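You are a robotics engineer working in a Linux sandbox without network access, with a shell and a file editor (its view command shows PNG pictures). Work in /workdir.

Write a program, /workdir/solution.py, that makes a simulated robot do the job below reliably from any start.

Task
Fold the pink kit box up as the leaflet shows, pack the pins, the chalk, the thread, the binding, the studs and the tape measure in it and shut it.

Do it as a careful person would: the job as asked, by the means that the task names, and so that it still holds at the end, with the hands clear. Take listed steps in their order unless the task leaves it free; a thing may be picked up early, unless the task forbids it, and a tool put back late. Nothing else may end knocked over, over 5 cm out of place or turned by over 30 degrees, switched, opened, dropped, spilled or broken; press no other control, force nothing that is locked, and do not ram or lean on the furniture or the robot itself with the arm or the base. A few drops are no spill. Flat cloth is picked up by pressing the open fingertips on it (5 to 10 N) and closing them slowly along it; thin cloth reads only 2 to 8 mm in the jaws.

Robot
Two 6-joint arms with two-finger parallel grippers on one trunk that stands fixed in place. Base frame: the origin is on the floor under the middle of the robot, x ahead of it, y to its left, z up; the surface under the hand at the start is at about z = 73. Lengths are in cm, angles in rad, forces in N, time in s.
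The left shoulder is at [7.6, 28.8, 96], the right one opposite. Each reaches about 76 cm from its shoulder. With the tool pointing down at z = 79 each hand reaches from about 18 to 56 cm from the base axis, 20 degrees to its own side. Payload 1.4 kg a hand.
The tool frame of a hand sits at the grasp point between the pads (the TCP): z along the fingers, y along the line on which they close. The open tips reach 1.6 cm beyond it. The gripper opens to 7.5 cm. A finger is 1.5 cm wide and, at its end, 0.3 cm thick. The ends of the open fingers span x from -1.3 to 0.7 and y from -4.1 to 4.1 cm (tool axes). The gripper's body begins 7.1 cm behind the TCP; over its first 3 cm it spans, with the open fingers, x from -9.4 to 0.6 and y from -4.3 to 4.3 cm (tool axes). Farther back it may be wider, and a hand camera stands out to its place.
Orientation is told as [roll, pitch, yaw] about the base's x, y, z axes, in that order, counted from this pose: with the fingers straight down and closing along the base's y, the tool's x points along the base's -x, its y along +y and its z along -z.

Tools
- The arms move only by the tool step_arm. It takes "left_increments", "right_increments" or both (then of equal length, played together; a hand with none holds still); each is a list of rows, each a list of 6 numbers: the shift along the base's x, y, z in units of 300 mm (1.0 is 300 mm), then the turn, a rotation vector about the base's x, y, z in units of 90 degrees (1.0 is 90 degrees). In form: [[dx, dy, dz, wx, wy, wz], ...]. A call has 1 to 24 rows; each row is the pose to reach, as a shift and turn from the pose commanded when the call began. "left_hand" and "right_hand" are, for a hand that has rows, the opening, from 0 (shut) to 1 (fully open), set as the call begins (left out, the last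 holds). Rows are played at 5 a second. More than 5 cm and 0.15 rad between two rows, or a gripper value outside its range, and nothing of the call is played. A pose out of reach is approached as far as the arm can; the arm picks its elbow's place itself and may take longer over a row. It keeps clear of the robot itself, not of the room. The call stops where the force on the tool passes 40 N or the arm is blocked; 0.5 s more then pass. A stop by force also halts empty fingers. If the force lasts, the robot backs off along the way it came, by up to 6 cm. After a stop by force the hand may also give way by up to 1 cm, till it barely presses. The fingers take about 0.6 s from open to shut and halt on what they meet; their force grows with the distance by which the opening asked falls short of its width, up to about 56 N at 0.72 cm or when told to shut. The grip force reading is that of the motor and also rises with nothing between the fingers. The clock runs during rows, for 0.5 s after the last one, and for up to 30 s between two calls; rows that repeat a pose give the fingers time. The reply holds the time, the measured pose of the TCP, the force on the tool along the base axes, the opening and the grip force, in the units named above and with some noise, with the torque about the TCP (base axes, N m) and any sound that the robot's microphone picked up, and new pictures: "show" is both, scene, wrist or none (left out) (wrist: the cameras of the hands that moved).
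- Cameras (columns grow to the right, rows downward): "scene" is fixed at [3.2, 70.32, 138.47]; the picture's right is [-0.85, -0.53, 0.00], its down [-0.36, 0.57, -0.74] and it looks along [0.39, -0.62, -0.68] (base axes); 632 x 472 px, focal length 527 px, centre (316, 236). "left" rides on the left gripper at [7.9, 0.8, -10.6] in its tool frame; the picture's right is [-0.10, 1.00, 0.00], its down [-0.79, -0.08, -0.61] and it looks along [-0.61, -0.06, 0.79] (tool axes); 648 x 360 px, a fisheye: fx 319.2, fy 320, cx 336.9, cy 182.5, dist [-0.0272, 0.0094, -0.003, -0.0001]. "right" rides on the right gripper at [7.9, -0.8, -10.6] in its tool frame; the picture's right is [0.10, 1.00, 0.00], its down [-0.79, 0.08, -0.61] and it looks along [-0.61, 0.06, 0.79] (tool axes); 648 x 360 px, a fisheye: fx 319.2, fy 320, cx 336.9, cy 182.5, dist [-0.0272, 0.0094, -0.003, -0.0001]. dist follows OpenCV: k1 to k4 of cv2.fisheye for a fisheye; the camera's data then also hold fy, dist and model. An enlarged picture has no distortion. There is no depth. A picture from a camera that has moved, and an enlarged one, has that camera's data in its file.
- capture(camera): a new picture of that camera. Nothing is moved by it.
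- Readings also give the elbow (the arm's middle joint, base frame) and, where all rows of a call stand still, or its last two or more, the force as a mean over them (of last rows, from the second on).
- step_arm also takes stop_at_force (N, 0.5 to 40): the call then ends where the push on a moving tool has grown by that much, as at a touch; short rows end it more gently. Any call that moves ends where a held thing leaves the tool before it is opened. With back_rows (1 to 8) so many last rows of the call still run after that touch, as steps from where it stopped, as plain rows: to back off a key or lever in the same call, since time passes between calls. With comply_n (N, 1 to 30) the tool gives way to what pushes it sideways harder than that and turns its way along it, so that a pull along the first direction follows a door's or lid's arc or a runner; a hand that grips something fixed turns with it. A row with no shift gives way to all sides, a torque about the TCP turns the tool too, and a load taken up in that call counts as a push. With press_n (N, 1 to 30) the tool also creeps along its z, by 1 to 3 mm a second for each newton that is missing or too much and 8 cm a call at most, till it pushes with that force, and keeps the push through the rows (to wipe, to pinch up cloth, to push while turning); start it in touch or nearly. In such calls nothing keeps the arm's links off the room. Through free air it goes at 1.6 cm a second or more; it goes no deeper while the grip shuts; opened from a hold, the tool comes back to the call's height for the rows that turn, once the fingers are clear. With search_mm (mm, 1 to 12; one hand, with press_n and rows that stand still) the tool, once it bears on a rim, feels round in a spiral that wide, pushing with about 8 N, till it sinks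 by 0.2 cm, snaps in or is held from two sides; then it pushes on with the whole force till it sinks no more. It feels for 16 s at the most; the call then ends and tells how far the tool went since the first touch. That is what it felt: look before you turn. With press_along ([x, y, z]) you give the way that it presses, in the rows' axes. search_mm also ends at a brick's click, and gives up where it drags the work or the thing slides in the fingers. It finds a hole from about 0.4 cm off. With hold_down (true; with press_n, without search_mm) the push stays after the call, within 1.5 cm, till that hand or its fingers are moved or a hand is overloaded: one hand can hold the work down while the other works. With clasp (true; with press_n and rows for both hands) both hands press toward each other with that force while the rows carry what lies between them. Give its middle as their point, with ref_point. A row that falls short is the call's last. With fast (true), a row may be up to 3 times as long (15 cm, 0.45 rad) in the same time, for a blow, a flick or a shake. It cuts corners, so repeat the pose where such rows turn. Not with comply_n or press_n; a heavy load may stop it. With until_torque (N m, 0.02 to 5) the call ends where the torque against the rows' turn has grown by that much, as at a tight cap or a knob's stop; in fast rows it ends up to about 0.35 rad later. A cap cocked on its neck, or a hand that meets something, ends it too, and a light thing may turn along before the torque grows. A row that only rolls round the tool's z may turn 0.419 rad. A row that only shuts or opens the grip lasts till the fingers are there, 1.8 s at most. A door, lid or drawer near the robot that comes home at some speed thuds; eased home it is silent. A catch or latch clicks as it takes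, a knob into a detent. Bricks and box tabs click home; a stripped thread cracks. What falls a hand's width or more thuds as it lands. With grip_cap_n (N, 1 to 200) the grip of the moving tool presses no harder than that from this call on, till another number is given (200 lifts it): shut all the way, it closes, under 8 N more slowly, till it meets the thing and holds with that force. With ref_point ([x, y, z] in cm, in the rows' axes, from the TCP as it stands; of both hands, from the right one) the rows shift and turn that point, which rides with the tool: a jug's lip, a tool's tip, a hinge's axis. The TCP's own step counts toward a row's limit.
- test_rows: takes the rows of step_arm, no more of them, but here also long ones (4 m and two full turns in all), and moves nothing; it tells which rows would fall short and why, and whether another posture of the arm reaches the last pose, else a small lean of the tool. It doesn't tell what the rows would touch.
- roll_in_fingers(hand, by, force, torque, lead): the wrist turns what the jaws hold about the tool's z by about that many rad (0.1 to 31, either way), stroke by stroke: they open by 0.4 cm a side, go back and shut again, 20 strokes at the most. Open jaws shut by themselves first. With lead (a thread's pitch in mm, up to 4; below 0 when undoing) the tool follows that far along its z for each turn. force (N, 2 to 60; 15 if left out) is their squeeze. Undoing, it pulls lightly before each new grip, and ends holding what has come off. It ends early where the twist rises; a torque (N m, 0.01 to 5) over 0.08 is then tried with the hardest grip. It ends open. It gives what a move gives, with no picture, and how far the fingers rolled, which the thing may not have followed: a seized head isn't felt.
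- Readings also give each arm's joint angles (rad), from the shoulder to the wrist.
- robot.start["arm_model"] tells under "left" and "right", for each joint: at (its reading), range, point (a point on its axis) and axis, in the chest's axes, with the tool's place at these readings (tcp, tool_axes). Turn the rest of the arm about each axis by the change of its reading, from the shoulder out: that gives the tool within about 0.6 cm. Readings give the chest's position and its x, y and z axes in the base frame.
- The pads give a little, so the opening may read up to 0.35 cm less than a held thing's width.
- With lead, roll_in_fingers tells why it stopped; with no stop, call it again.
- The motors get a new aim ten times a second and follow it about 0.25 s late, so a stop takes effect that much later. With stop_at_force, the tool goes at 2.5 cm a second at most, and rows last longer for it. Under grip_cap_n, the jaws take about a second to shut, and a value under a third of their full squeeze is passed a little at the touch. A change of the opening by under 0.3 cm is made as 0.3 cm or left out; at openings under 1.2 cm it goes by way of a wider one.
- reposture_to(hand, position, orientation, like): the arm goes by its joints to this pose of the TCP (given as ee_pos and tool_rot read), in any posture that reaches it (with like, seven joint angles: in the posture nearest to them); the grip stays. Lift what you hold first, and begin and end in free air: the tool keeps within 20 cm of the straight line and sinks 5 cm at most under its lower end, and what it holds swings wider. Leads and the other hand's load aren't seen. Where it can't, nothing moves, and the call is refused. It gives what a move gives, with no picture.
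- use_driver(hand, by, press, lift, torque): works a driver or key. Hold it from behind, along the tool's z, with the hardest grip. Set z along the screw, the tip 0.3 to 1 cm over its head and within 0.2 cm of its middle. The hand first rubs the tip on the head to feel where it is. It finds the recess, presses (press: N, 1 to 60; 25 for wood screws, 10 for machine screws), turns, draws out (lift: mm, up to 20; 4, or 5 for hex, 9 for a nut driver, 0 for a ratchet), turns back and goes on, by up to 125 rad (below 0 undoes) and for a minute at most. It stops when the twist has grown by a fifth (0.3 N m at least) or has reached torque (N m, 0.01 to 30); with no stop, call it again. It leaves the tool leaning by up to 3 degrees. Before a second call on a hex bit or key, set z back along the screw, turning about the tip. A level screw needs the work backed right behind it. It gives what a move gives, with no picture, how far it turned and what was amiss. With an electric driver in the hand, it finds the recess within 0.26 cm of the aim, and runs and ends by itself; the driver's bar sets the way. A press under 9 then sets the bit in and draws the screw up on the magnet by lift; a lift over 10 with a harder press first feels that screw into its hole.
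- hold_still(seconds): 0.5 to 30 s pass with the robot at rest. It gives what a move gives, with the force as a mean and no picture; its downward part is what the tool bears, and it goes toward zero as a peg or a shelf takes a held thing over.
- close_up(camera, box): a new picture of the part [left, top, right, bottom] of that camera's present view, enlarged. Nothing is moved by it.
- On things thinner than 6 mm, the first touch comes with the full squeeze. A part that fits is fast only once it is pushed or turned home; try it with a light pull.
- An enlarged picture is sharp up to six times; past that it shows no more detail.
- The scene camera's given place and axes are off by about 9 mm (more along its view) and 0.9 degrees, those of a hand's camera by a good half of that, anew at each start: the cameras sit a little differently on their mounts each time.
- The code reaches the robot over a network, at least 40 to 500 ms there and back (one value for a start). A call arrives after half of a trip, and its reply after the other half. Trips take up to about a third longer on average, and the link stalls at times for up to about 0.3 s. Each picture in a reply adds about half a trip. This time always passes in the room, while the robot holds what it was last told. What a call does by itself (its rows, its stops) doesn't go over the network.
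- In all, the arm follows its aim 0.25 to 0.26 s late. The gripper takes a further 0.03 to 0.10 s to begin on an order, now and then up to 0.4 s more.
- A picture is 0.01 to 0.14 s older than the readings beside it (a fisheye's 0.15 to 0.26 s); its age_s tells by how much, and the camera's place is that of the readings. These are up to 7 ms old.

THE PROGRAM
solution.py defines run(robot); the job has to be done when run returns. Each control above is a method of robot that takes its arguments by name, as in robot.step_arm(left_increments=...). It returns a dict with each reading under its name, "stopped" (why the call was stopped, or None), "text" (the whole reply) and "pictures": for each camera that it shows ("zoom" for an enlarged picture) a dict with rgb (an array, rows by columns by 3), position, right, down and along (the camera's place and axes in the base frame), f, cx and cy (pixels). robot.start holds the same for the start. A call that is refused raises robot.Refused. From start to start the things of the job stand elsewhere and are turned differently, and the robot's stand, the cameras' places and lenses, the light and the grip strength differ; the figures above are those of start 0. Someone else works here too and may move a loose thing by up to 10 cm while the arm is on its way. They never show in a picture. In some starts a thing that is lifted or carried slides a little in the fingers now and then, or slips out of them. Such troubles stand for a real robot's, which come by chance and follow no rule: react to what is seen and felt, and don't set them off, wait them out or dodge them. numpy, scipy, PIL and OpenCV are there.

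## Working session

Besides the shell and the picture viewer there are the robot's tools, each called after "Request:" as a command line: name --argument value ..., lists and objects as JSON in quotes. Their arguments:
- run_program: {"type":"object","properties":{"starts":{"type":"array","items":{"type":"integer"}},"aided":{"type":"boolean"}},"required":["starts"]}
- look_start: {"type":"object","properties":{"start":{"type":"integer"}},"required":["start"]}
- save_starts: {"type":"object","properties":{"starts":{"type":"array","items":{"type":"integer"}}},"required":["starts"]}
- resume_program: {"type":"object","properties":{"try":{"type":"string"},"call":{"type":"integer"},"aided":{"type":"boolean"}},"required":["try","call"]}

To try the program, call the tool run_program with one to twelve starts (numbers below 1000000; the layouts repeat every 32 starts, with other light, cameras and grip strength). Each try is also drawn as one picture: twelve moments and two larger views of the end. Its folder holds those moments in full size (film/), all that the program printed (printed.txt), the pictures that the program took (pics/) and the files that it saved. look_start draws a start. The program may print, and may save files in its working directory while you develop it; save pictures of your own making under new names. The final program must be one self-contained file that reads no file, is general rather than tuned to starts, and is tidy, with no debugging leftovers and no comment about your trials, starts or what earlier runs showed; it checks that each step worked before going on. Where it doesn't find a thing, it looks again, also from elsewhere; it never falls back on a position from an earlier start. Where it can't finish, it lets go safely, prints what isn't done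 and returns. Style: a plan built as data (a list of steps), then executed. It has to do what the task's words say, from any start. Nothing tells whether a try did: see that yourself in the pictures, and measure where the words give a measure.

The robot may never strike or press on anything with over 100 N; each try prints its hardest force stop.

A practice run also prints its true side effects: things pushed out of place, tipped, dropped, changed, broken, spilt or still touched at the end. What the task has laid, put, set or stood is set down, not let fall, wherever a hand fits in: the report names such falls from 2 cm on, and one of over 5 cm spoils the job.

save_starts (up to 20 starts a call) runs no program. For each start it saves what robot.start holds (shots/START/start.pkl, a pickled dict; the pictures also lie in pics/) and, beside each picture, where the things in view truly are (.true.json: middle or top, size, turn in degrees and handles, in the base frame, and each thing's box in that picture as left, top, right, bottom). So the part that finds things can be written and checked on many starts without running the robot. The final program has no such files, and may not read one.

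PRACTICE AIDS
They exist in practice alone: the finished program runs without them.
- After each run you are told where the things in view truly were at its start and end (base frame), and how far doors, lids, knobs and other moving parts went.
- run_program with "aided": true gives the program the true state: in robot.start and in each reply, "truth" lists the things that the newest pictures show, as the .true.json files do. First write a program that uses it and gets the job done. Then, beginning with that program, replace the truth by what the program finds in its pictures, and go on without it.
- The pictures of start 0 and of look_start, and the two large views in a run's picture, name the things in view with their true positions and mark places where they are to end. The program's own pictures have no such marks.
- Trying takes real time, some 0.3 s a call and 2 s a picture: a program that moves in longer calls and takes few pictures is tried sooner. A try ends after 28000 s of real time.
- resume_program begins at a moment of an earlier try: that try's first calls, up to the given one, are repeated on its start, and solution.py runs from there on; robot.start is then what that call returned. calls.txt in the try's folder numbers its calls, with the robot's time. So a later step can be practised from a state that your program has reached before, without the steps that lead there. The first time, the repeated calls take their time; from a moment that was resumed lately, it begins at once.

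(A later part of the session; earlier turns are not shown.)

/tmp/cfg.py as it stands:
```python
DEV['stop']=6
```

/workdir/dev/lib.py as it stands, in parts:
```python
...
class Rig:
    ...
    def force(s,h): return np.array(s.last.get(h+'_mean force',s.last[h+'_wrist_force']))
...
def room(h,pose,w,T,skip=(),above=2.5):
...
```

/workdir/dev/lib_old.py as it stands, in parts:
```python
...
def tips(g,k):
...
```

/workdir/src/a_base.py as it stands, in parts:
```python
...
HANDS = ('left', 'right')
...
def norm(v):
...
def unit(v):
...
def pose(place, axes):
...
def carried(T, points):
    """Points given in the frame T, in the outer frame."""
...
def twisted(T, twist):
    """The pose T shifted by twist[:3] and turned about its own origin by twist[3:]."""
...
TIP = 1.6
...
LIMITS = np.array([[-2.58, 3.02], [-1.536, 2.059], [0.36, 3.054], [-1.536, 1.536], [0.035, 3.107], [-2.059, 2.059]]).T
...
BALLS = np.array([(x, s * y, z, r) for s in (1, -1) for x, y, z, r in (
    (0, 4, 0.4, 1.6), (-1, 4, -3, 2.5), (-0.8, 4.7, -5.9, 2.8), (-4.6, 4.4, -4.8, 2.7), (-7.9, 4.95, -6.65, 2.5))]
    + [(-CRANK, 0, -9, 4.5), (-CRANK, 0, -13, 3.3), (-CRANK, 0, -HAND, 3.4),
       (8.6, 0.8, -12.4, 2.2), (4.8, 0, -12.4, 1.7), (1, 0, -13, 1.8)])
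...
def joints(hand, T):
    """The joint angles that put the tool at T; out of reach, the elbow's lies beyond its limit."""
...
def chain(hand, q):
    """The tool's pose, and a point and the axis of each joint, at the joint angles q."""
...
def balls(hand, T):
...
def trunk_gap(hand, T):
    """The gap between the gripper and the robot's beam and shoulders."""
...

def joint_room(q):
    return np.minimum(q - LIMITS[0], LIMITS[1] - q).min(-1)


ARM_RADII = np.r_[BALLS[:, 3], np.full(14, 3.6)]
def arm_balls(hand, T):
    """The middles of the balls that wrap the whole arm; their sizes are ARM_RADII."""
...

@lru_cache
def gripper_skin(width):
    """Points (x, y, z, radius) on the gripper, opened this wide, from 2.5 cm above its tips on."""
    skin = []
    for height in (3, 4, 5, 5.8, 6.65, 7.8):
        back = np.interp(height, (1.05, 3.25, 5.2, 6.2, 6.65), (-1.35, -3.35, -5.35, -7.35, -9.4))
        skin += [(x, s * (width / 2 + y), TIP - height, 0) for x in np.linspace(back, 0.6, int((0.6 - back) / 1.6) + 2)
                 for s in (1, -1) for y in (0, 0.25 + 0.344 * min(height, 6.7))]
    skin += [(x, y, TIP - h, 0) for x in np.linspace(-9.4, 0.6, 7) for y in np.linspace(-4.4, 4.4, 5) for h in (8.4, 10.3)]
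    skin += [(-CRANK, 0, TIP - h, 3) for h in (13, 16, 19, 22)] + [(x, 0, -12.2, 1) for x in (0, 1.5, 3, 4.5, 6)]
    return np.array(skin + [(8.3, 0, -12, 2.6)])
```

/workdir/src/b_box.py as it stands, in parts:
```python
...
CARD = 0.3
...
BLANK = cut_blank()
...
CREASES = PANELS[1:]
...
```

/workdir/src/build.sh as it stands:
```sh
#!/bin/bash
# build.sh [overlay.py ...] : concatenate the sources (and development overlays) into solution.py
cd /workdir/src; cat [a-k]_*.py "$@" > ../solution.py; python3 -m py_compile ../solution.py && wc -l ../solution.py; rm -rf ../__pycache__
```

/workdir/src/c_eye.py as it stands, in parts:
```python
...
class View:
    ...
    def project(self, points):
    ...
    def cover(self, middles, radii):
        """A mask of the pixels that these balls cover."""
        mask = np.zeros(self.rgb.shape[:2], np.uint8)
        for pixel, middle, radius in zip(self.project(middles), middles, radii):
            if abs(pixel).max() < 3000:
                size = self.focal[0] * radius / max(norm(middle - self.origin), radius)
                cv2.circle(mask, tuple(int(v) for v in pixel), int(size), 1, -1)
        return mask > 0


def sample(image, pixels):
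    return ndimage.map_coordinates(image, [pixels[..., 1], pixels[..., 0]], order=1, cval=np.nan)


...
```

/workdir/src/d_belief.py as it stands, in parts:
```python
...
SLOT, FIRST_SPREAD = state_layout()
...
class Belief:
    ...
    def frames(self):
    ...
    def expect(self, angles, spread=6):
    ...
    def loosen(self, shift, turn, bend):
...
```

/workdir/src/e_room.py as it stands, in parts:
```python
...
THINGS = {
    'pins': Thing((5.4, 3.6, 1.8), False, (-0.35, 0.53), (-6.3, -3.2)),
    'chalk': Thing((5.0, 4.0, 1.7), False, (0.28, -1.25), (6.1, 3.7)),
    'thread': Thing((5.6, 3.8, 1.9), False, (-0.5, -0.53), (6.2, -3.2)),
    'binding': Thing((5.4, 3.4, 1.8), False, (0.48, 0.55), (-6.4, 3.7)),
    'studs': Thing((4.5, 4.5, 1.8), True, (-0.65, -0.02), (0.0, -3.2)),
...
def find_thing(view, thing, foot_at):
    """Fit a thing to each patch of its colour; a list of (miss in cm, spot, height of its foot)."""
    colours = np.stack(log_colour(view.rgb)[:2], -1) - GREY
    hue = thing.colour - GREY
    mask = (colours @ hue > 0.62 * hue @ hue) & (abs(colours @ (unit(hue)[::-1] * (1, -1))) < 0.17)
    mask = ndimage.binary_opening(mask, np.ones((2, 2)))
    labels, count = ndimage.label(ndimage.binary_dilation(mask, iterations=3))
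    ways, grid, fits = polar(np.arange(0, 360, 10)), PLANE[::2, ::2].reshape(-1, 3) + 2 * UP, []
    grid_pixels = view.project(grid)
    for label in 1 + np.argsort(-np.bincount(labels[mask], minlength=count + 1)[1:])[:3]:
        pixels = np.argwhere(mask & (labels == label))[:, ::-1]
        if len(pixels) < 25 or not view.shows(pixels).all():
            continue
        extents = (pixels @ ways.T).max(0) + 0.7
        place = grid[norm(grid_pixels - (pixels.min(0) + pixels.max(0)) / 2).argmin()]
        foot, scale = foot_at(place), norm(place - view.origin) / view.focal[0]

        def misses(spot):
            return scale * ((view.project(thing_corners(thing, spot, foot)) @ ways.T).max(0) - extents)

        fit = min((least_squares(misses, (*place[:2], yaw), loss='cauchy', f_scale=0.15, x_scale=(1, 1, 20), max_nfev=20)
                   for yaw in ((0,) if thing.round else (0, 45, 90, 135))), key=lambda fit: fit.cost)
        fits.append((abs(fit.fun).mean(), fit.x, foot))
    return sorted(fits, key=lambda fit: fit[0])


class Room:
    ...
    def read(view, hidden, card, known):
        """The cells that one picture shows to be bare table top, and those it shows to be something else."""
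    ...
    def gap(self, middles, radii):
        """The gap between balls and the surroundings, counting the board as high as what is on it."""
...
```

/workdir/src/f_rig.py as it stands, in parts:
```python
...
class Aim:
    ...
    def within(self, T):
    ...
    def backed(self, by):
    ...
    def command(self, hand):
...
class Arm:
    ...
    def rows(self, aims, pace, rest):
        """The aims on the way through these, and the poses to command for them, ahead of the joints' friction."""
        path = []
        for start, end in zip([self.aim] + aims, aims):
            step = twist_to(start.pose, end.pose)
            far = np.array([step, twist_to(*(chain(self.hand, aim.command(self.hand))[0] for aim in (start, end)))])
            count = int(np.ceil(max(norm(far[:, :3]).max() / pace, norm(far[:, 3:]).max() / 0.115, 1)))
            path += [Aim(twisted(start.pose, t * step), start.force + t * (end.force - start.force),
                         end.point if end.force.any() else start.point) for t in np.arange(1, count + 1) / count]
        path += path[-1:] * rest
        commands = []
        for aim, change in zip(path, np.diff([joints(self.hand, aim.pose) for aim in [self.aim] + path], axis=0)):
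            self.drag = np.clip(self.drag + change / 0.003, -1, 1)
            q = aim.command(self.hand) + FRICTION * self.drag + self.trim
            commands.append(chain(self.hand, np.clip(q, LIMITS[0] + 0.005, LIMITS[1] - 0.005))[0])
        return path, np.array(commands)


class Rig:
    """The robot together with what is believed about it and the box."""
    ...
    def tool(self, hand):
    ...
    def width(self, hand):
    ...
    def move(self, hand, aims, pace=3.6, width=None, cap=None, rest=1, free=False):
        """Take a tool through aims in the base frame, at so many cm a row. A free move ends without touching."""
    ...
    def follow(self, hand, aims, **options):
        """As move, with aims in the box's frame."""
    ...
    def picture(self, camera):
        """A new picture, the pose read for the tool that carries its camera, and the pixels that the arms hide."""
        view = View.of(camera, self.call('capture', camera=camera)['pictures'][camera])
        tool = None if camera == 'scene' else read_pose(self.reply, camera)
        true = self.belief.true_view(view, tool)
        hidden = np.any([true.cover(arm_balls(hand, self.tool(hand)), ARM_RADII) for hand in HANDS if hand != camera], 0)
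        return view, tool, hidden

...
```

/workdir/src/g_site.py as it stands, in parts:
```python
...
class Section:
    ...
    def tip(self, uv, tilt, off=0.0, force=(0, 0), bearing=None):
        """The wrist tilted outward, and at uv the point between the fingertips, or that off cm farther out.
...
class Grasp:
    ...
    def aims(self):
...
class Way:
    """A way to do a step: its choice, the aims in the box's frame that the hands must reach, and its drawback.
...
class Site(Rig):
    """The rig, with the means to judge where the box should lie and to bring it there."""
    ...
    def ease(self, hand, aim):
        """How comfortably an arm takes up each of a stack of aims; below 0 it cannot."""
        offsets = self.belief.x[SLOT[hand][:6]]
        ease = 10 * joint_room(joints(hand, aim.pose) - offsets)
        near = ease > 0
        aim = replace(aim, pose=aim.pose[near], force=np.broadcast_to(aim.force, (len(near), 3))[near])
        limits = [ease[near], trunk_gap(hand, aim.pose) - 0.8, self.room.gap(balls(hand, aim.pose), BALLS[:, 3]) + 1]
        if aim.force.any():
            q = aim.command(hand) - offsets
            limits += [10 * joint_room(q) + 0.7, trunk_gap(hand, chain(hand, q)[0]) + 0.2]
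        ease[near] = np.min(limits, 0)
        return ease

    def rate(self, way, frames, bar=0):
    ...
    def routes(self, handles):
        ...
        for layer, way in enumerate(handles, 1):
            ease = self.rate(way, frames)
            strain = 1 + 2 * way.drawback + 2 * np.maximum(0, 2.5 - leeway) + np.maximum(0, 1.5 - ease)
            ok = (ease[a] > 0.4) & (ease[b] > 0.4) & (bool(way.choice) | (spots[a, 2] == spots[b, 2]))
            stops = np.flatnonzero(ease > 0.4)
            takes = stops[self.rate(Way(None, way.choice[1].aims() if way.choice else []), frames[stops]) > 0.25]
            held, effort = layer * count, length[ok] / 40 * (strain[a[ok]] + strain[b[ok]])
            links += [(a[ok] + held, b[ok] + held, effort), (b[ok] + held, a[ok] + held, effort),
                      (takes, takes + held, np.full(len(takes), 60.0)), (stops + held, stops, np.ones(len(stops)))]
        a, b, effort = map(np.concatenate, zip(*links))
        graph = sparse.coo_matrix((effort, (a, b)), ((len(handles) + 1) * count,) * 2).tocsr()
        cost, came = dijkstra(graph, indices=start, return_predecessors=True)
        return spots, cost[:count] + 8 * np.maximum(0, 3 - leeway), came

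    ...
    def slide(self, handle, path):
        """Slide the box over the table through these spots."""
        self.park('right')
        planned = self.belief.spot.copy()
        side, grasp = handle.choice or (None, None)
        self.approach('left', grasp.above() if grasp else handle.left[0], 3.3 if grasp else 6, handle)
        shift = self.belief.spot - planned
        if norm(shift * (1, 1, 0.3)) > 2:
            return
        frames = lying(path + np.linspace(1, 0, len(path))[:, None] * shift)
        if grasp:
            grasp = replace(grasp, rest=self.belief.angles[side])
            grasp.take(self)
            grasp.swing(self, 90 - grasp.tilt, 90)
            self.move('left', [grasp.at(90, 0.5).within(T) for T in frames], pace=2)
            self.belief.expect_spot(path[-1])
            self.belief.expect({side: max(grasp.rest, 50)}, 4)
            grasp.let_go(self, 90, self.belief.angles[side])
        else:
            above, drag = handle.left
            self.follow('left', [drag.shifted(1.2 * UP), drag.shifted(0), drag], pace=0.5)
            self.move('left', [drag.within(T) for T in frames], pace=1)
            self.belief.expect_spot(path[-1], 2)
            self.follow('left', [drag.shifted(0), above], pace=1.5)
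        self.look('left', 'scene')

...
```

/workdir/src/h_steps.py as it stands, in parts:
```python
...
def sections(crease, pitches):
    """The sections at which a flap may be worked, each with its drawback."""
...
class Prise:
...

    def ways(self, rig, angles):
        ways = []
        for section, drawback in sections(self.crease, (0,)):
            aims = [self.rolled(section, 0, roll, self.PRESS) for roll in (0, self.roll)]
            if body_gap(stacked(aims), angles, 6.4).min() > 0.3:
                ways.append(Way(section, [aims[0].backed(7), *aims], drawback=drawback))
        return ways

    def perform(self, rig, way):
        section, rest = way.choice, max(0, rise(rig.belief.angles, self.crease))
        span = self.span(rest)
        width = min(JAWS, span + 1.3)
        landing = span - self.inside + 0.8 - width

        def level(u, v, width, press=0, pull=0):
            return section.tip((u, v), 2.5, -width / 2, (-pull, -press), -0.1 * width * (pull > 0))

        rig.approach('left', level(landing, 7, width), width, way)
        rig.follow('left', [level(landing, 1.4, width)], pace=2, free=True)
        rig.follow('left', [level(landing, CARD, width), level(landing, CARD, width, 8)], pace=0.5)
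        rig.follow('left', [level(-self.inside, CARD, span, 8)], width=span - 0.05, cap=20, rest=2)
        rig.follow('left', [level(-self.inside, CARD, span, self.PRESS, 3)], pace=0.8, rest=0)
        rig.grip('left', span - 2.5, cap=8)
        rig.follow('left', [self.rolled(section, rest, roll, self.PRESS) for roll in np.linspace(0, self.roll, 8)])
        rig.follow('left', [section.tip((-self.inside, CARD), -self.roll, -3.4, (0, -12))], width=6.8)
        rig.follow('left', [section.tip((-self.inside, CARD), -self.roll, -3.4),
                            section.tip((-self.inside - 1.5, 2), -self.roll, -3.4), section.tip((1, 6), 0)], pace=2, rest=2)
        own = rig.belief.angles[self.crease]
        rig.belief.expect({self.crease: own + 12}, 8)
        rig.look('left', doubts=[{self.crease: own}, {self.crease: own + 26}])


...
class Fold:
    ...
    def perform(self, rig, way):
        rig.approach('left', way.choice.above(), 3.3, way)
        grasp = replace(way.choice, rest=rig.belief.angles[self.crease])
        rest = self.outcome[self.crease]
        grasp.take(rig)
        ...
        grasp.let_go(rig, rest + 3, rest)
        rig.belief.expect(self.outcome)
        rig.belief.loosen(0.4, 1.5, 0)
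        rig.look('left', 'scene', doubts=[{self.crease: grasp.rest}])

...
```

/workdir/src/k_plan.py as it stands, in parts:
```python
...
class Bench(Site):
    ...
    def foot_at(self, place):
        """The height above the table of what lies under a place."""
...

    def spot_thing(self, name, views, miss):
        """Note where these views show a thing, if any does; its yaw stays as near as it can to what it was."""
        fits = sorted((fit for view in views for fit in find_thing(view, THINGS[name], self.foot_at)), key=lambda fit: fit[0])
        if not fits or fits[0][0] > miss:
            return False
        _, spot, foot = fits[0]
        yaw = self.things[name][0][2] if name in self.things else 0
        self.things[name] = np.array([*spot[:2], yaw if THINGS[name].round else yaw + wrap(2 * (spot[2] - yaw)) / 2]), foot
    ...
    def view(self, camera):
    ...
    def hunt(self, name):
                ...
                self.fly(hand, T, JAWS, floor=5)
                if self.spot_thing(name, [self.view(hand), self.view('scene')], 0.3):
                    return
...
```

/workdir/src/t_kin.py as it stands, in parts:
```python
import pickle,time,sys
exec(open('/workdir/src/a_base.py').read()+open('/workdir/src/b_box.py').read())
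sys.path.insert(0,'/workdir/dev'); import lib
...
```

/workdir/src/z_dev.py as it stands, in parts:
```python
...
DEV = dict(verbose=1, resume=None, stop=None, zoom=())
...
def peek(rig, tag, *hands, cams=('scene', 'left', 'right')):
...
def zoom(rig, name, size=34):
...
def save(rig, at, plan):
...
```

```bash
cd /workdir/src; python3 - <<'E'
import re
def sub(f,a,b,n=1):
    s=open(f).read(); assert s.count(a)>=1,(f,a); open(f,'w').write(s.replace(a,b) if n==0 else s.replace(a,b,n))
# plausibility of things
sub('e_room.py',"""        foot, scale = foot_at(place), norm(place - view.origin) / view.focal[0]
""","""        if norm(place[:2]) > 80 or unit(view.origin - place)[2] < 0.35:
            continue
        foot, scale = foot_at(place), norm(place - view.origin) / view.focal[0]
""")
sub('e_room.py',"""        fits.append((abs(fit.fun).mean(), fit.x, foot))
""","""        if norm(fit.x[:2] - place[:2]) < 4:
            fits.append((abs(fit.fun).mean(), fit.x, foot))
""")
sub('k_plan.py','''    def spot_thing(self, name, views, miss):
        """Note where these views show a thing, if any does; its yaw stays as near as it can to what it was."""
        fits = sorted((fit for view in views for fit in find_thing(view, THINGS[name], self.foot_at)), key=lambda fit: fit[0])
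        if not fits or fits[0][0] > miss:
            return False
        _, spot, foot = fits[0]
''','''    def spot_thing(self, name, views, miss, within=14):
        """Note where these views show a thing, if any does; its yaw stays as near as it can to what it was."""
        fits = [fit for view in views for fit in find_thing(view, THINGS[name], self.foot_at)
                if fit[0] < miss and (name not in self.things or norm(fit[1][:2] - self.things[name][0][:2]) < within)]
        if not fits:
            return False
        _, spot, foot = min(fits, key=lambda fit: fit[0])
''')
sub('k_plan.py',"[self.view(hand), self.view('scene')], 0.3):","[self.view(hand), self.view('scene')], 0.3, np.inf):")
# trunk safety net
sub('a_base.py','''def joint_room(q):''','''def off_the_trunk(hand, T):
    """The pose T, shifted away from the trunk if the robot would refuse it as too near."""
    for _ in range(3):
        gap, *beside = trunk_gap(hand, twisted(T, 0.1 * np.eye(4, 6, -1)))
        T = twisted(T, np.r_[unit(np.array(beside) - gap) * max(0, 0.6 - gap), 0, 0, 0])
    return T


def joint_room(q):''')
sub('f_rig.py',"commands.append(chain(self.hand, np.clip(q, LIMITS[0] + 0.005, LIMITS[1] - 0.005))[0])","commands.append(off_the_trunk(self.hand, chain(self.hand, np.clip(q, LIMITS[0] + 0.005, LIMITS[1] - 0.005))[0]))")
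sub('g_site.py','''        offsets = self.belief.x[SLOT[hand][:6]]
        ease = 10 * joint_room(joints(hand, aim.pose) - offsets)
        near = ease > 0
        aim = replace(aim, pose=aim.pose[near], force=np.broadcast_to(aim.force, (len(near), 3))[near])
        limits = [ease[near], trunk_gap(hand, aim.pose) - 0.8, self.room.gap(balls(hand, aim.pose), BALLS[:, 3]) + 1]
        if aim.force.any():
            q = aim.command(hand) - offsets
            limits += [10 * joint_room(q) + 0.7, trunk_gap(hand, chain(hand, q)[0]) + 0.2]
        ease[near] = np.min(limits, 0)
        return ease
''','''        errors = self.belief.x[SLOT[hand]]

        def gap_as_read(q):
            return trunk_gap(hand, twisted(chain(hand, q)[0], np.r_[-errors[10:13], 0, 0, 0]))

        q = joints(hand, aim.pose) - errors[:6]
        ease = 10 * joint_room(q)
        near = ease > 0
        aim = replace(aim, pose=aim.pose[near], force=np.broadcast_to(aim.force, (len(near), 3))[near])
        limits = [ease[near], gap_as_read(q[near]) - 0.8, self.room.gap(balls(hand, aim.pose), BALLS[:, 3]) + 1]
        if aim.force.any():
            q = aim.command(hand) - errors[:6]
            limits += [10 * joint_room(q) + 0.7, gap_as_read(q) - 0.3]
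        ease[near] = np.min(limits, 0)
        return ease
''')
# drag
sub('g_site.py',"""            self.move('left', [drag.within(T) for T in frames], pace=1)
""","""            pulls = 4 * unit(np.diff(frames[:, :3, 3], axis=0))
            self.move('left', [replace(drag.within(T), force=drag.force + pull) for T, pull in zip(frames[1:], pulls)], pace=1, rest=2)
""")
sub('g_site.py',"np.full(len(takes), 60.0)","np.full(len(takes), 60.0 if way.choice else 120.0)")
sub('h_steps.py',"""                ways.append(Way(section, [aims[0].backed(7), *aims], drawback=drawback))""","""                ways.append(Way(section, [aims[0].backed(7), *aims, self.leaving(section)], drawback=drawback))""")
sub('h_steps.py',"""    def ways(self, rig, angles):
        ways = []
        for section, drawback in sections(self.crease, (0,)):""","""    def leaving(self, section):
        return section.tip((-self.inside - 1, 2), -self.roll, -3.4)

    def ways(self, rig, angles):
        ways = []
        for section, drawback in sections(self.crease, (0,)):""")
sub('h_steps.py',"""        rig.follow('left', [section.tip((-self.inside, CARD), -self.roll, -3.4),
                            section.tip((-self.inside - 1.5, 2), -self.roll, -3.4), section.tip((1, 6), 0)], pace=2, rest=2)""",
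"""        rig.follow('left', [section.tip((-self.inside, CARD), -self.roll, -3.4), self.leaving(section), section.tip((1, 6), 0)], pace=2, rest=2)""")
E
grep -n "def see_box" -A3 d_belief.py | head; cat t_look.py; cat ../runs/065*/detail.txt | head -70
```

```text
148:    def see_box(self, view, tool, image):
149-        """Learn from the card's edges where the box is, how it is folded, and where the camera truly is."""
150-        errors = self.camera_errors(view, tool)
151-        hinges = np.array([(*BLANK[name].hinge, 0) for name in CREASES])
# t_look.py RUN time[c] ... : draw the believed edges (after the look) on the logged pictures
import pickle,sys,glob
exec(''.join(open(f).read() for f in sorted(glob.glob('/workdir/src/[a-k]_*.py'))))
np.set_printoptions(precision=1,suppress=True,linewidth=200)
def looks(run):
    f=open(glob.glob(f'/workdir/runs/{run}*')[0]+'/looks.pkl','rb'); L=[]
    while True:
        try: t,b,s,d,a,T,S=pickle.load(f)
        except EOFError: return L
        sh=[]
        for v,tl,h in s:
            v=View(**dict(v,rgb=cv2.imdecode(v['rgb'],1))); sh.append((v,tl,np.unpackbits(h)[:v.rgb.size//3].reshape(v.rgb.shape[:2])>0))
        L.append(dict(t=t,before=Belief(*b),shots=sh,doubts=d,after=Belief(*a),truth=T,seen=S))
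def draw(b,shot,k=1.25):
    v,tl,h=shot; im=np.where(h,np.nan,pinkness(v.rgb)); c,p,px,n=card_edges(b.true_view(v,tl),b.frames()); off,found,inv=find_falls(im,px,n,np.full(len(px),3.))
    o=v.rgb.copy(); o[np.isnan(im)]=o[np.isnan(im)]//2+(0,0,60); o=cv2.resize(o,None,fx=k,fy=k)
    for q,f,i,d in zip(px,found,inv,off): cv2.circle(o,tuple(((q+.5)*k).astype(int).tolist()),1,(0,255,0) if f and i and abs(d)<2 else (255,0,0) if i else (0,128,255),-1)
    return o
if __name__=='__main__':
    L=looks(sys.argv[1]); ims=[]
    for a in sys.argv[2:]:
        l=min(L,key=lambda l:abs(l['t']-float(a.rstrip('slr'))))
        for s in l['shots']:
            if a[-1].isdigit() or s[0].camera[0]==a[-1]:
                o=draw(l['after'],s); o=cv2.copyMakeBorder(o,0,max(0,450-len(o)),0,810-o.shape[1],0)[-450:] if s[0].camera!='scene' else cv2.copyMakeBorder(o[-450:],0,0,0,810-o.shape[1],0); cv2.putText(o,f"{l['t']:.0f}",(5,20),0,.7,(0,255,0),2); ims.append(o)
    ims+=[0*ims[0]]*(len(ims)%2); cv2.imwrite('/tmp/a.png',np.vstack([np.hstack(ims[i:i+2]) for i in range(0,len(ims),2)])[...,::-1])
14 see s 0.88 (0, 1) (32,7,-86) e[-0.9 -0.9  0.9]
22 see r 0.83 (0, 1) (32,7,-86) e[-0.6 -0.6  1. ]
28 see r 0.75 (0, 9) (32,8,-86) e[-0.5 -0.4  0.9]
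40 see r 0.84 (0, 1) (32,8,-86) e[-0.6 -0.4  0.7]
48 see r 0.74 (0, 1) (32,8,-86) e[-0.7 -0.3  0.8]
61 see l 0.88 (0, 1) (32,8,-86) e[-0.8 -0.1  0.7]
65 see l 0.87 (0, 1) (32,8,-86) e[-0.7 -0.   0.6]
70 see l 0.83 (0, 1) (32,8,-86) e[-0.6  0.   0.7]
76 see l 0.83 (0, 1) (32,8,-86) e[-0.6 -0.   0.8]
87 see l 0.72 (0, 1) (32,8,-86) e[-0.5 -0.2  0.9]
93 see l 0.76 (0, 1) (32,8,-86) e[-0.6 -0.3  0.9]
93 things {'pins': 1.2, 'chalk': 150.4, 'thread': 0.9, 'binding': 1.3, 'studs': 0.6, 'tape measure': 0.7}
95 slide None [ 32.1   7.7 -86.1] [ 32.1   9.7 -86.1]
105 see l 0.79 (0, 1) (32,8,-86) e[-0.7 -0.3  0.9]
114 see ls 0.84 (0, 1) (32,8,-86) e[-0.6 -0.2  0.8]
114 slide None [ 32.2   7.9 -86.2] [ 32.2   9.9 -86.2]
116 see l 0.80 (0, 1) (32,8,-86) e[-0.7 -0.3  0.7]
125 see ls 0.84 (0, 1) (32,8,-86) e[-0.6 -0.2  0.6]
125 slide None [ 32.4   8.2 -86.4] [ 32.4  10.2 -86.4]
128 see l 0.79 (0, 1) (32,8,-86) e[-0.7 -0.2  0.6]
136 see ls 0.85 (0, 1) (32,8,-87) e[-0.7 -0.2  0.5]
136 slide None [ 32.4   8.4 -86.5] [ 32.4  12.4 -86.5]
140 see l 0.81 (0, 1) (32,8,-87) e[-0.7 -0.2  0.4]
149 see ls 0.88 (0, 1) (33,10,-87) e[-0.7 -0.   0.5]
149 slide None [ 32.7   9.6 -87.5] [ 32.7  13.6 -87.5]
152 see l 0.79 (0, 1) (33,10,-88) e[-0.7 -0.1  0.5]
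161 see ls 0.87 (0, 1) (33,10,-88) e[-0.7  0.   1.1]
161 slide None [ 32.9  10.3 -87.9] [ 32.9  14.3 -87.9]
164 see l 0.79 (0, 1) (33,10,-88) e[-0.7 -0.   1. ]
173 see ls 0.86 (0, 1) (33,11,-88) e[-0.7  0.1  0.6]
173 slide None [ 33.2  11.2 -88.4] [ 33.2  15.2 -88.4]
176 see l 0.75 (0, 1) (33,11,-89) e[-0.7  0.1  0.5]
185 see ls 0.88 (0, 1) (34,12,-89) e[-0.8  0.2  0.4]
While lifting the left side: the box does not lie where it can be worked on
195 see slr 0.92 (0, 1) (34,12,-89) e[-0.8  0.2  0.3]
197 slide None [ 33.5  12.1 -88.7] [ 31.5  14.1 -88.7]
204 see l 0.80 (0, 1) (34,12,-89) e[-0.8  0.2  0.2]
213 see ls 0.88 (0, 1) (33,12,-89) e[-0.8  0.3  0.3]
213 slide None [ 33.3  12.3 -88.7] [ 33.3  16.3 -88.7]
220 see l 0.68 (0, 1) (33,12,-89) e[-0.7  0.2  0.2]
228 see ls 0.83 (0, 1) (33,14,-91) e[-0.9  0.2  0.4]
228 slide None [ 33.2  14.  -90.6] [ 31.2  14.  -90.6]
236 see l 0.73 (0, 1) (33,14,-91) e[-0.9  0.2  0.4]
244 see ls 0.81 (0, 1) (33,14,-90) e[-0.8  0.3  0.6]
244 == 0 lifting the left side ([-10.6, -2.7], 1, 0) 0.7
253 see l 0.95 (0, 1) (33,14,-90) e[-0.8  0.2  0.6]
272 see l 0.94 (0, 3) (33,14,-91) e[-0.8  0.2  0.4] ls=8/6
273 == 0 lifting the left side ([-10.6, -2.7], 1, 0) 0.7
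276 see l 0.92 (0, 1) (33,14,-91) e[-0.8  0.2  0.3]
294 see l 0.93 (0, 3) (33,14,-90) e[-0.8  0.4  0.6] ls=27/24
296 slide ('left side', 0) [ 32.8  13.6 -90.4] [ 26.8  19.6 -90.4]
301 see l 0.86 (0, 1) (33,14,-90) e[-0.8  0.4  0.7]
317 see ls 0.94 (0, 1) (27,18,-89) e[-0.9  0.4  1. ] ls=49/47
317 == 1 folding the left side ([-10.6, -2.7], 1, 20) 1.4
320 see l 0.97 (0, 1) (27,18,-89) e[-0.9  0.4  1. ]
361 see ls 0.87 (0, 2) (26,18,-89) e[-0.8  0.4  1.1] ls=88/86 lfe=0/-8 lbe=-0/-8
363 == 2 lifting the right side ([10.6, 2.7], -1, 0) 0.7
367 see l 0.93 (0, 1) (26,17,-89) e[-0.9  0.2  0.9]
382 STOP None ["left hand out of reach, approached as far as the arm can: row 7 (row 7: the arm would meet the robot's body; short by 0.4 cm and 0.052 rad)"]
While lifting the right side: the arm fell short
383 STOP None ["left hand out of reach, approached as far as the arm can: row 1 (row 1: the arm would meet the robot's body; short by 0.7 cm and 0.017 rad)"]
While drawing back: the arm fell short
384 STOP None ["left hand out of reach, approached as far as the arm can: row 1 (row 1: the arm would meet the robot's body; short by 0.7 cm and 0.017 rad)"]
While drawing back: the arm fell short
385 STOP None ["left hand out of reach, approached as far as the arm can: row 1 (row 1: the arm would meet the robot's body; short by 0.7 cm and 0.017 rad)"]
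While drawing back: the arm fell short
386 == 2 lifting the right side ([10.6, 2.7], -1, 0) 0.7
390 see l 0.80 (5, 9) (25,23,-94) e[-0.6  0.3  0.7] lbe=-5/-8? rs=7/16
395 STOP None ["left hand out of reach, approached as far as the arm can: row 2 (row 2: the arm would meet the robot's body; short by 2.0 cm and 0.052 rad)"]
While lifting the right side: the arm fell short
```

```bash
cd /workdir/src; cat > sub.py <<'E'
def sub(f,a,b,n=1):
    f='/workdir/src/'+f; s=open(f).read(); assert s.count(a)>=1,(f,a[:80]); assert n==0 or s.count(a)==n,(f,s.count(a),a[:80]); open(f,'w').write(s.replace(a,b))
E
python3 - <<'E'
import sys; sys.path.insert(0,'/workdir/src')
from sub import sub
sub('a_base.py','''@lru_cache
def gripper_skin(width):''','''def finger_slice(height, width, count=2):
    """Points on the inner and outer faces of both fingers, so far above their tips."""
    back = np.interp(height, (0, 1.05, 3.25, 5.2, 6.2, 6.65), (-0.65, -1.35, -3.35, -5.35, -7.35, -9.4))
    return np.array([[(x, s * (width / 2 + y), TIP - height) for x in np.linspace(back, 0.6, count)
                      for y in (0, 0.25 + 0.344 * min(height, 6.7))] for s in (1, -1)])


@lru_cache
def gripper_skin(width):''')
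sub('a_base.py','''    skin = []
    for height in (3, 4, 5, 5.8, 6.65, 7.8):
        back = np.interp(height, (1.05, 3.25, 5.2, 6.2, 6.65), (-1.35, -3.35, -5.35, -7.35, -9.4))
        skin += [(x, s * (width / 2 + y), TIP - height, 0) for x in np.linspace(back, 0.6, int((0.6 - back) / 1.6) + 2)
                 for s in (1, -1) for y in (0, 0.25 + 0.344 * min(height, 6.7))]
''','''    skin = [(*point, 0) for height, count in ((3, 4), (4, 4), (5, 5), (5.8, 6), (6.65, 8), (7.8, 8))
            for point in finger_slice(height, width, count).reshape(-1, 3)]
''')
sub('c_eye.py','''def sample(image, pixels):''','''    def fingers(self, tool, width):
        """A mask of the pixels that the fingers of the camera's own hand cover."""
        mask = np.zeros(self.rgb.shape[:2], np.uint8)
        slices = self.project(carried(tool, [finger_slice(height, width) for height in np.linspace(0, 6.6, 7)]))
        for finger in np.concatenate([slices[:-1], slices[1:]], 2).reshape(-1, 8, 2):
            cv2.fillConvexPoly(mask, cv2.convexHull(finger.astype(np.int32)), 1)
        return cv2.dilate(mask, np.ones((9, 9))) > 0


def sample(image, pixels):''')
sub('c_eye.py','''        return mask > 0


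    def fingers''','''        return mask > 0

    def fingers''')
sub('f_rig.py','''        hidden = np.any([true.cover(arm_balls(hand, self.tool(hand)), ARM_RADII) for hand in HANDS if hand != camera], 0)
''','''        hidden = np.any([true.fingers(self.tool(hand), self.width(hand)) if hand == camera
                         else true.cover(arm_balls(hand, self.tool(hand)), ARM_RADII) for hand in HANDS], 0)
''')
sub('h_steps.py','''        rig.belief.expect(self.outcome)
        rig.belief.loosen(0.4, 1.5, 0)
''','''        rig.belief.expect(self.outcome)
        rig.belief.loosen(0.4, 1.5, 0, [name for name in CREASES if BLANK[name].parent == self.crease])
''') if False else None
E
cd /workdir; src/dev.sh "DEV['stop']=9"
```

```text
2177 ../solution.py
```

Request:
run_program --starts '[28]' --aided true

```text
start 28: the program ran to its end; ended at 927 s after 401 calls; force stops 0; side effects: none; picture: runs/066_start28/film.png
truly, at the start (base frame, cm): pink kit box middle [32.7, 8.0, 73.1], turned -87.0 degrees; pins middle [40.3, -15.1, 74.8], turned -32.0 degrees; pink kit box inside top [32.9, 8.1, 73.3], turned -87.0 degrees; chalk middle [42.8, -28.0, 74.7], turned -42.0 degrees; thread middle [29.7, -29.7, 74.8], turned -28.0 degrees; binding middle [37.5, -35.3, 74.8], turned -39.0 degrees; studs middle [48.1, -20.7, 74.8], turned -36.0 degrees; tape measure middle [35.2, -22.5, 74.8], turned -36.0 degrees; pink kit box front wall middle [22.2, 7.4, 73.1], turned to -0.0 degrees (shut 90.0, open 0.0); pink kit box right front ear middle [22.8, -5.6, 73.1], turned to -0.0 degrees (shut 90.0, open 0.0); small work board middle [38.9, -25.2, 73.4], turned -36.0 degrees; pink kit box right side middle [33.5, -5.0, 73.1], turned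 to 0.0 degrees (shut 90.0, open 0.0); pink kit box wall top middle [19.4, 7.3, 73.1], turned to -0.0 degrees (shut 90.0, open 0.0); pink kit box inner wall middle [16.7, 7.1, 73.1], turned to -0.0 degrees (shut 90.0, open 0.0); pink kit box back wall middle [43.3, 8.7, 73.1], turned to -0.0 degrees (shut 90.0, open 0.0); pink kit box right back ear middle [44.0, -4.4, 73.1], turned to 0.0 degrees (shut 90.0, open 0.0)
truly, at the end (base frame, cm): pink kit box middle [41.2, 32.2, 73.1], turned 170.0 degrees; pins middle [40.3, -15.1, 74.8], turned -32.0 degrees; pink kit box inside top [41.1, 32.0, 73.3], turned 170.0 degrees; chalk middle [42.8, -28.0, 74.7], turned -42.0 degrees; binding middle [37.5, -35.3, 74.8], turned -39.0 degrees; studs middle [48.1, -20.7, 74.8], turned -36.0 degrees; pink kit box left side middle [51.8, 30.4, 75.6], turned to 86.2 degrees (shut 90.0, open 0.0); pink kit box inner wall middle [43.2, 43.9, 76.7], turned to 72.6 degrees (shut 90.0, open 0.0); pink kit box right side middle [30.3, 34.1, 75.5], turned to 80.1 degrees (shut 90.0, open 0.0); pink kit box left front ear middle [50.3, 38.7, 75.7], turned to 87.6 degrees (shut 90.0, open 0.0); pink kit box left back ear middle [50.4, 20.0, 75.5], turned to -7.2 degrees (shut 90.0, open 0.0); pink kit box right back ear middle [28.2, 23.7, 75.5], turned to -5.9 degrees (shut 90.0, open 0.0); pink kit box back wall middle [39.4, 21.8, 73.2], turned to 0.0 degrees (shut 90.0, open 0.0); small work board middle [38.9, -25.2, 73.4], turned -36.0 degrees; pink kit box front wall middle [42.9, 42.6, 73.7], turned to 12.6 degrees (shut 90.0, open 0.0); pink kit box lid middle [37.7, 11.9, 73.2], turned to -0.0 degrees (shut 90.0, open 0.0)
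truly, parts that move: pink kit box front wall turns from 90 (shut) to 0 (open) degrees: -0 at the start, -0.2 to 90.6 on the way, 12.6 at the end; pink kit box right front ear turns from 90 (shut) to 0 (open) degrees: -0 at the start, -17 to 154.2 on the way, 88.4 at the end; pink kit box right side turns from 90 (shut) to 0 (open) degrees: 0 at the start, 0 to 143.6 on the way, 80.1 at the end; pink kit box wall top turns from 90 (shut) to 0 (open) degrees: -0 at the start, -1.2 to 71.7 on the way, 39.8 at the end; pink kit box inner wall turns from 90 (shut) to 0 (open) degrees: -0 at the start, -0 to 126.9 on the way, 72.6 at the end; pink kit box back wall turns from 90 (shut) to 0 (open) degrees: -0 at the start, -0.8 to 1 on the way, 0 at the end; pink kit box right back ear turns from 90 (shut) to 0 (open) degrees: 0 at the start, -17.3 to 0.2 on the way, -5.9 at the end; pink kit box left back ear turns from 90 (shut) to 0 (open) degrees: 0 at the start, -18.7 to 0 on the way, -7.2 at the end
Not done: locking the inner wall, turning in the left back ear, turning in the right back ear, lifting the left wing, folding the left wing, lifting the right wing, folding the right wing, lifting the lid flap, folding the lid flap, packing the pins, packing the chalk, packing the thread, packing the binding, packing the studs, packing the tape measure, raising the back wall, shutting the lid
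cpu 72
```

```bash
cd /workdir; tail -n +12 runs/066*/detail.txt | cut -c1-190
```

```text
90 things {'pins': 1.2, 'chalk': 0.8, 'thread': 0.9, 'binding': 1.3, 'studs': 0.5, 'tape measure': 0.7}
92 == 0 lifting the left side ([-10.6, 0.0], 1, 0) 2.0
97 see l 0.97 (0, 1) (32,8,-86) e[-0.6 -0.3  0.8]
116 see l 0.93 (0, 3) (32,8,-86) e[-0.6 -0.3  0.6] ls=8/8
117 == 0 lifting the left side ([-10.6, 0.0], 1, 0) 2.0
118 see l 0.89 (0, 1) (32,8,-86) e[-0.6 -0.3  0.6]
137 see l 0.93 (0, 3) (32,8,-86) e[-0.7 -0.2  0.7] ls=27/27
139 == 1 folding the left side ([-10.6, 0.0], 1, -10) 1.2
142 see l 0.92 (0, 1) (32,8,-86) e[-0.7 -0.3  0.7]
183 see ls 0.83 (0, 2) (32,7,-87) e[-0.6 -0.4  0.7] ls=87/86 lfe=0/-7 lbe=-0/-8
185 == 2 lifting the right side ([10.6, 0.0], -1, 0) 2.0
190 see l 0.93 (0, 1) (32,7,-87) e[-0.6 -0.4  0.6]
210 see l 0.92 (2, 3) (32,7,-87) e[-0.7 -0.3 -0.3] rs=14/7
212 == 2 lifting the right side ([10.6, 0.0], -1, 0) 2.0
213 see l 0.89 (0, 1) (32,7,-87) e[-0.8 -0.3 -0.3] rs=11/7
234 see l 0.90 (0, 3) (32,8,-87) e[-0.8 -0.6  0.6] rs=29/28
236 slide ('left side', 0) [ 31.7   7.5 -87.4] [  45.7   21.5 -153.4]
244 see l 0.86 (0, 1) (32,8,-87) e[-0.7 -0.3  0.6] lfe=0/-7 lbe=-1/-8
260 see ls 0.88 (0, 1) (45,21,-153) e[-0.8 -0.1  0.7] lfe=1/-7 lbe=-1/-8
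260 slide ('right side', 0) [  45.4   21.3 -153.3] [  39.4   25.3 -123.3]
273 see l 0.88 (0, 1) (45,21,-153) e[-0.8 -0.2  0.6]
289 see ls 0.90 (0, 1) (41,26,-126) e[-0.9 -0.3  0.5] rs=49/48
289 == 3 folding the right side ([10.6, -2.7], -1, 0) 2.0
291 see l 0.89 (0, 1) (41,26,-126) e[-0.9 -0.3  0.4]
332 see ls 0.80 (0, 2) (41,27,-125) e[-0.9 -0.3  0.5] ls=84/82 rs=85/86 rfe=-1/-6 rbe=-1/-6
334 == 4 turning in the left front ear (1, 148) 1.9
342 see r 0.86 (0, 1) (41,27,-125) e[-0.8 -0.2  0.7] lbe=-5/-8 rbe=-1/-6
353 see l 0.71 (0, 1) (41,27,-125) e[-1.  -0.   0.8] lfe=1/-7 rbe=-1/-6
391 see lr 0.87 (0, 3) (41,27,-125) e[-1.  -0.1  0.9] lfe=91/86 rbe=-1/-6
392 slide ('right side', 0) [  40.8   26.7 -125.1] [  44.8   24.7 -191.1]
410 see l 0.89 (0, 1) (41,27,-125) e[-0.9 -0.1  0.6] lfe=91/86 rfe=-2/-6 rbe=-2/-6
425 see ls 0.92 (0, 1) (45,25,169) e[-0.8 -0.2  0.9] lfe=91/86
425 == 5 turning in the right front ear (-1, 155) 2.0
437 see r 0.94 (0, 1) (45,25,169) e[-0.8 -0.3  1.1]
447 see l 0.84 (0, 1) (45,25,169) e[-0.7 -0.2  1.2]
485 see lr 0.91 (0, 3) (45,25,169) e[-0.8 -0.2  1.1] rfe=92/90
487 == 6 lifting the inner wall ([3.5, -13.6], 1, 0) 2.0
494 see l 0.88 (0, 1) (45,25,169) e[-0.9 -0.2  1.1]
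514 see l 0.87 (0, 3) (45,25,169) e[-0.9  0.   0.3] iw=9/10
516 == 6 lifting the inner wall ([3.5, -13.6], 1, 0) 2.0
517 see l 0.90 (0, 1) (45,24,169) e[-0.9 -0.   0.4]
537 see l 0.90 (0, 3) (45,24,169) e[-0.9 -0.1  0.3] iw=17/17 lfe=88/83
539 == 6 lifting the inner wall ([3.5, -13.6], 1, 0) 2.0
540 see l 0.92 (0, 1) (45,24,169) e[-0.9 -0.2  0.3] lfe=88/83
560 see l 0.89 (0, 3) (45,24,169) e[-0.9 -0.2  0.2] iw=23/22 lfe=88/83
561 == 7 raising the front wall ([0.0, -13.6], 1, -20) 1.7
573 see r 0.97 (0, 1) (45,24,169) e[-1.  -0.1  0.2] lfe=88/83
585 see l 0.94 (0, 1) (45,24,169) e[-0.9 -0.1 -0. ]
614 see lr 0.92 (0, 2) (45,24,169) e[-1.  -0.1  1.2] fw=50/48 iw=19/24 lfe=87/88 lbe=-9/-7
616 slide ('right side', 0) [  44.8   24.2 -190.8] [  42.8   30.2 -196.8]
635 see l 0.95 (0, 1) (45,24,169) e[-0.9 -0.1  0.9] iw=19/24
650 see ls 0.93 (0, 1) (43,30,163) e[-0.9 -0.2  0.7] iw=19/24 rbe=-6/-6
650 slide ('right side', 0) [  42.9   30.  -197.3] [  44.9   28.  -203.3]
667 see l 0.88 (0, 1) (43,30,163) e[-0.7 -0.2  0.6] iw=19/24
680 see ls 0.90 (0, 1) (45,28,157) e[-0.9 -0.2  0.7] iw=20/24
680 slide ('right side', 0) [  45.2   28.2 -203.3] [  39.2   32.2 -185.3]
689 see l 0.91 (0, 1) (45,28,157) e[-0.9 -0.2  0.7] iw=20/24
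703 see ls 0.95 (0, 1) (40,32,174) e[-0.9 -0.2  0. ] iw=20/24
703 == 8 locking the inner wall ([5.0, -8.2], 1, 0) 0.7
716 see r 0.86 (0, 1) (40,32,174) e[-0.9 -0.   0.1]
726 see l 0.95 (0, 1) (40,32,174) e[-1.  -0.2  0.3] iw=20/24
774 see lrs 0.92 (3, 4) (40,32,174) e[-0.9 -0.1  0.9] fw=54/52 wt=27/39 iw=85/73
777 == 8 locking the inner wall ([5.0, -8.2], 1, 0) 0.7
782 see r 0.87 (0, 1) (40,32,174) e[-0.9 -0.1  0.9] iw=85/73 ls=87/86
792 see l 0.95 (0, 1) (40,32,174) e[-1.1 -0.1  1. ] wt=29/39 iw=84/73
842 see lrs 0.85 (3, 4) (40,32,174) e[-0.9 -0.2  1. ] fw=47/20 wt=22/41 iw=82/73 rfe=90/86
845 == 8 locking the inner wall ([5.0, -8.2], 1, 0) 0.7
850 see r 0.88 (0, 1) (40,32,174) e[-0.9 -0.2  0.9] iw=82/73 rfe=90/86
861 see l 0.78 (0, 1) (40,32,174) e[-0.9 -0.1  1. ] wt=23/41 iw=83/73 rfe=90/86
907 see lrs 0.77 (3, 4) (40,32,172) e[-1.4 -0.2  2.2] fw=62/13 wt=18/40 iw=75/73 rs=84/80
927 see slr 0.90 (0, 1) (40,32,171) e[-1.1 -0.3  1.2] fw=68/13 wt=16/40 iw=76/73
Not done: locking the inner wall, turning in the left back ear, turning in the right back ear, lifting the left wing, folding the left wing, lifting the right wing, folding the right wing, l
cpu 72
```

```bash
cd /workdir/src; cat >> z_dev.py <<'E'
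_move, _wait = Rig.move, Rig.wait
def traced(rig): return getattr(rig, 'tracing', False)
def dev_move(self, hand, aims, **kw):
    try: _move(self, hand, aims, **kw)
    finally:
        if traced(self):
            import inspect; f = [x for x in inspect.stack()[1:] if x.function not in ('follow', 'grip', 'move')][0]
            if f.function not in ('fly',):
                peek(self, f"{f.function[:7]}:{f.lineno}", hand, cams=DEV.get('cams', ('scene', hand)))
                if DEV.get('zooms'): zoom(self, f'{f.lineno}', DEV['zooms'])
def dev_wait(self, s):
    _wait(self, s)
    if traced(self) and s > 1: peek(self, f'wait{s}', 'left', cams=DEV.get('cams', ('scene', 'left')))
Rig.move, Rig.wait = dev_move, dev_wait
_prep2 = Site.prepare
def dev_prepare2(self, steps):
    self.tracing = False
    if DEV.get('once') and self.__dict__.setdefault('begun', []).count(steps[0]) >= DEV['once']: save(self, self.plan.index(steps[0]), self.plan); raise Stop
    way = _prep2(self, steps); self.__dict__.setdefault('begun', []).append(steps[0]); self.tracing = self.plan.index(steps[0]) in DEV.get('trace', ()); return way
Site.prepare = dev_prepare2
E
cd /workdir; ls runs/066*/state_08*; src/dev.sh "DEV.update(stop=9,once=1,trace=[8],only=('front wall','wall top','inner wall'),zooms=30)" 066 08
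```

```text
runs/066_start28/state_08_0616.2.pkl
runs/066_start28/state_08_0776.8.pkl
runs/066_start28/state_08_0845.2.pkl
2198 ../solution.py066_start28 state_08_0616.2.pkl call ['256', '616.2', 's', 'hold_still']
```

Request:
resume_program --try "066_start28" --call 256 --aided true

```text
start 28: the program ran to its end; ended at 765 s after 131 calls; force stops 0; side effects: none; picture: runs/067_start28/film.png
truly, at the start (base frame, cm): pink kit box middle [32.7, 8.0, 73.1], turned -87.0 degrees; pins middle [40.3, -15.1, 74.8], turned -32.0 degrees; pink kit box inside top [32.9, 8.1, 73.3], turned -87.0 degrees; chalk middle [42.8, -28.0, 74.7], turned -42.0 degrees; thread middle [29.7, -29.7, 74.8], turned -28.0 degrees; binding middle [37.5, -35.3, 74.8], turned -39.0 degrees; studs middle [48.1, -20.7, 74.8], turned -36.0 degrees; tape measure middle [35.2, -22.5, 74.8], turned -36.0 degrees; pink kit box front wall middle [22.2, 7.4, 73.1], turned to -0.0 degrees (shut 90.0, open 0.0); pink kit box right front ear middle [22.8, -5.6, 73.1], turned to -0.0 degrees (shut 90.0, open 0.0); small work board middle [38.9, -25.2, 73.4], turned -36.0 degrees; pink kit box right side middle [33.5, -5.0, 73.1], turned to 0.0 degrees (shut 90.0, open 0.0); pink kit box wall top middle [19.4, 7.3, 73.1], turned to -0.0 degrees (shut 90.0, open 0.0); pink kit box inner wall middle [16.7, 7.1, 73.1], turned to -0.0 degrees (shut 90.0, open 0.0); pink kit box back wall middle [43.3, 8.7, 73.1], turned to -0.0 degrees (shut 90.0, open 0.0); pink kit box right back ear middle [44.0, -4.4, 73.1], turned to 0.0 degrees (shut 90.0, open 0.0)
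truly, at the end (base frame, cm): pink kit box middle [36.1, 34.1, 73.1], turned -175.0 degrees; pins middle [40.3, -15.1, 74.8], turned -32.0 degrees; pink kit box inside top [36.1, 34.0, 73.3], turned -175.0 degrees; chalk middle [42.8, -28.0, 74.7], turned -42.0 degrees; thread middle [29.7, -29.7, 74.8], turned -28.0 degrees; binding middle [37.5, -35.3, 74.8], turned -39.0 degrees; studs middle [48.1, -20.7, 74.8], turned -36.0 degrees; tape measure middle [35.2, -22.5, 74.8], turned -36.0 degrees; pink kit box wall top middle [35.3, 41.9, 78.0], turned to 79.0 degrees (shut 90.0, open 0.0); pink kit box right front ear middle [27.6, 41.2, 75.6], turned to 89.6 degrees (shut 90.0, open 0.0); pink kit box back wall middle [37.0, 23.6, 73.2], turned to 0.0 degrees (shut 90.0, open 0.0); pink kit box inner wall middle [35.3, 41.6, 75.7], turned to 99.9 degrees (shut 90.0, open 0.0); pink kit box front wall middle [35.3, 42.3, 75.6], turned to 89.5 degrees (shut 90.0, open 0.0); pink kit box right side middle [25.4, 33.1, 75.6], turned to 88.8 degrees (shut 90.0, open 0.0); pink kit box right back ear middle [26.1, 22.6, 75.5], turned to -5.9 degrees (shut 90.0, open 0.0); pink kit box left back ear middle [48.0, 24.7, 75.5], turned to -7.3 degrees (shut 90.0, open 0.0)
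truly, parts that move: pink kit box front wall turns from 90 (shut) to 0 (open) degrees: -0 at the start, -0.2 to 90.6 on the way, 89.5 at the end; pink kit box right front ear turns from 90 (shut) to 0 (open) degrees: -0 at the start, -17 to 154.2 on the way, 89.6 at the end; pink kit box right side turns from 90 (shut) to 0 (open) degrees: 0 at the start, 0 to 143.6 on the way, 88.8 at the end; pink kit box wall top turns from 90 (shut) to 0 (open) degrees: -0 at the start, -1.2 to 80.5 on the way, 79 at the end; pink kit box inner wall turns from 90 (shut) to 0 (open) degrees: -0 at the start, -0 to 128.1 on the way, 99.9 at the end; pink kit box back wall turns from 90 (shut) to 0 (open) degrees: -0 at the start, -0.8 to 0.6 on the way, 0 at the end; pink kit box right back ear turns from 90 (shut) to 0 (open) degrees: 0 at the start, -17.3 to 0.2 on the way, -5.9 at the end; pink kit box left back ear turns from 90 (shut) to 0 (open) degrees: 0 at the start, -18.7 to 0 on the way, -7.3 at the end
stopped
cpu 23
```

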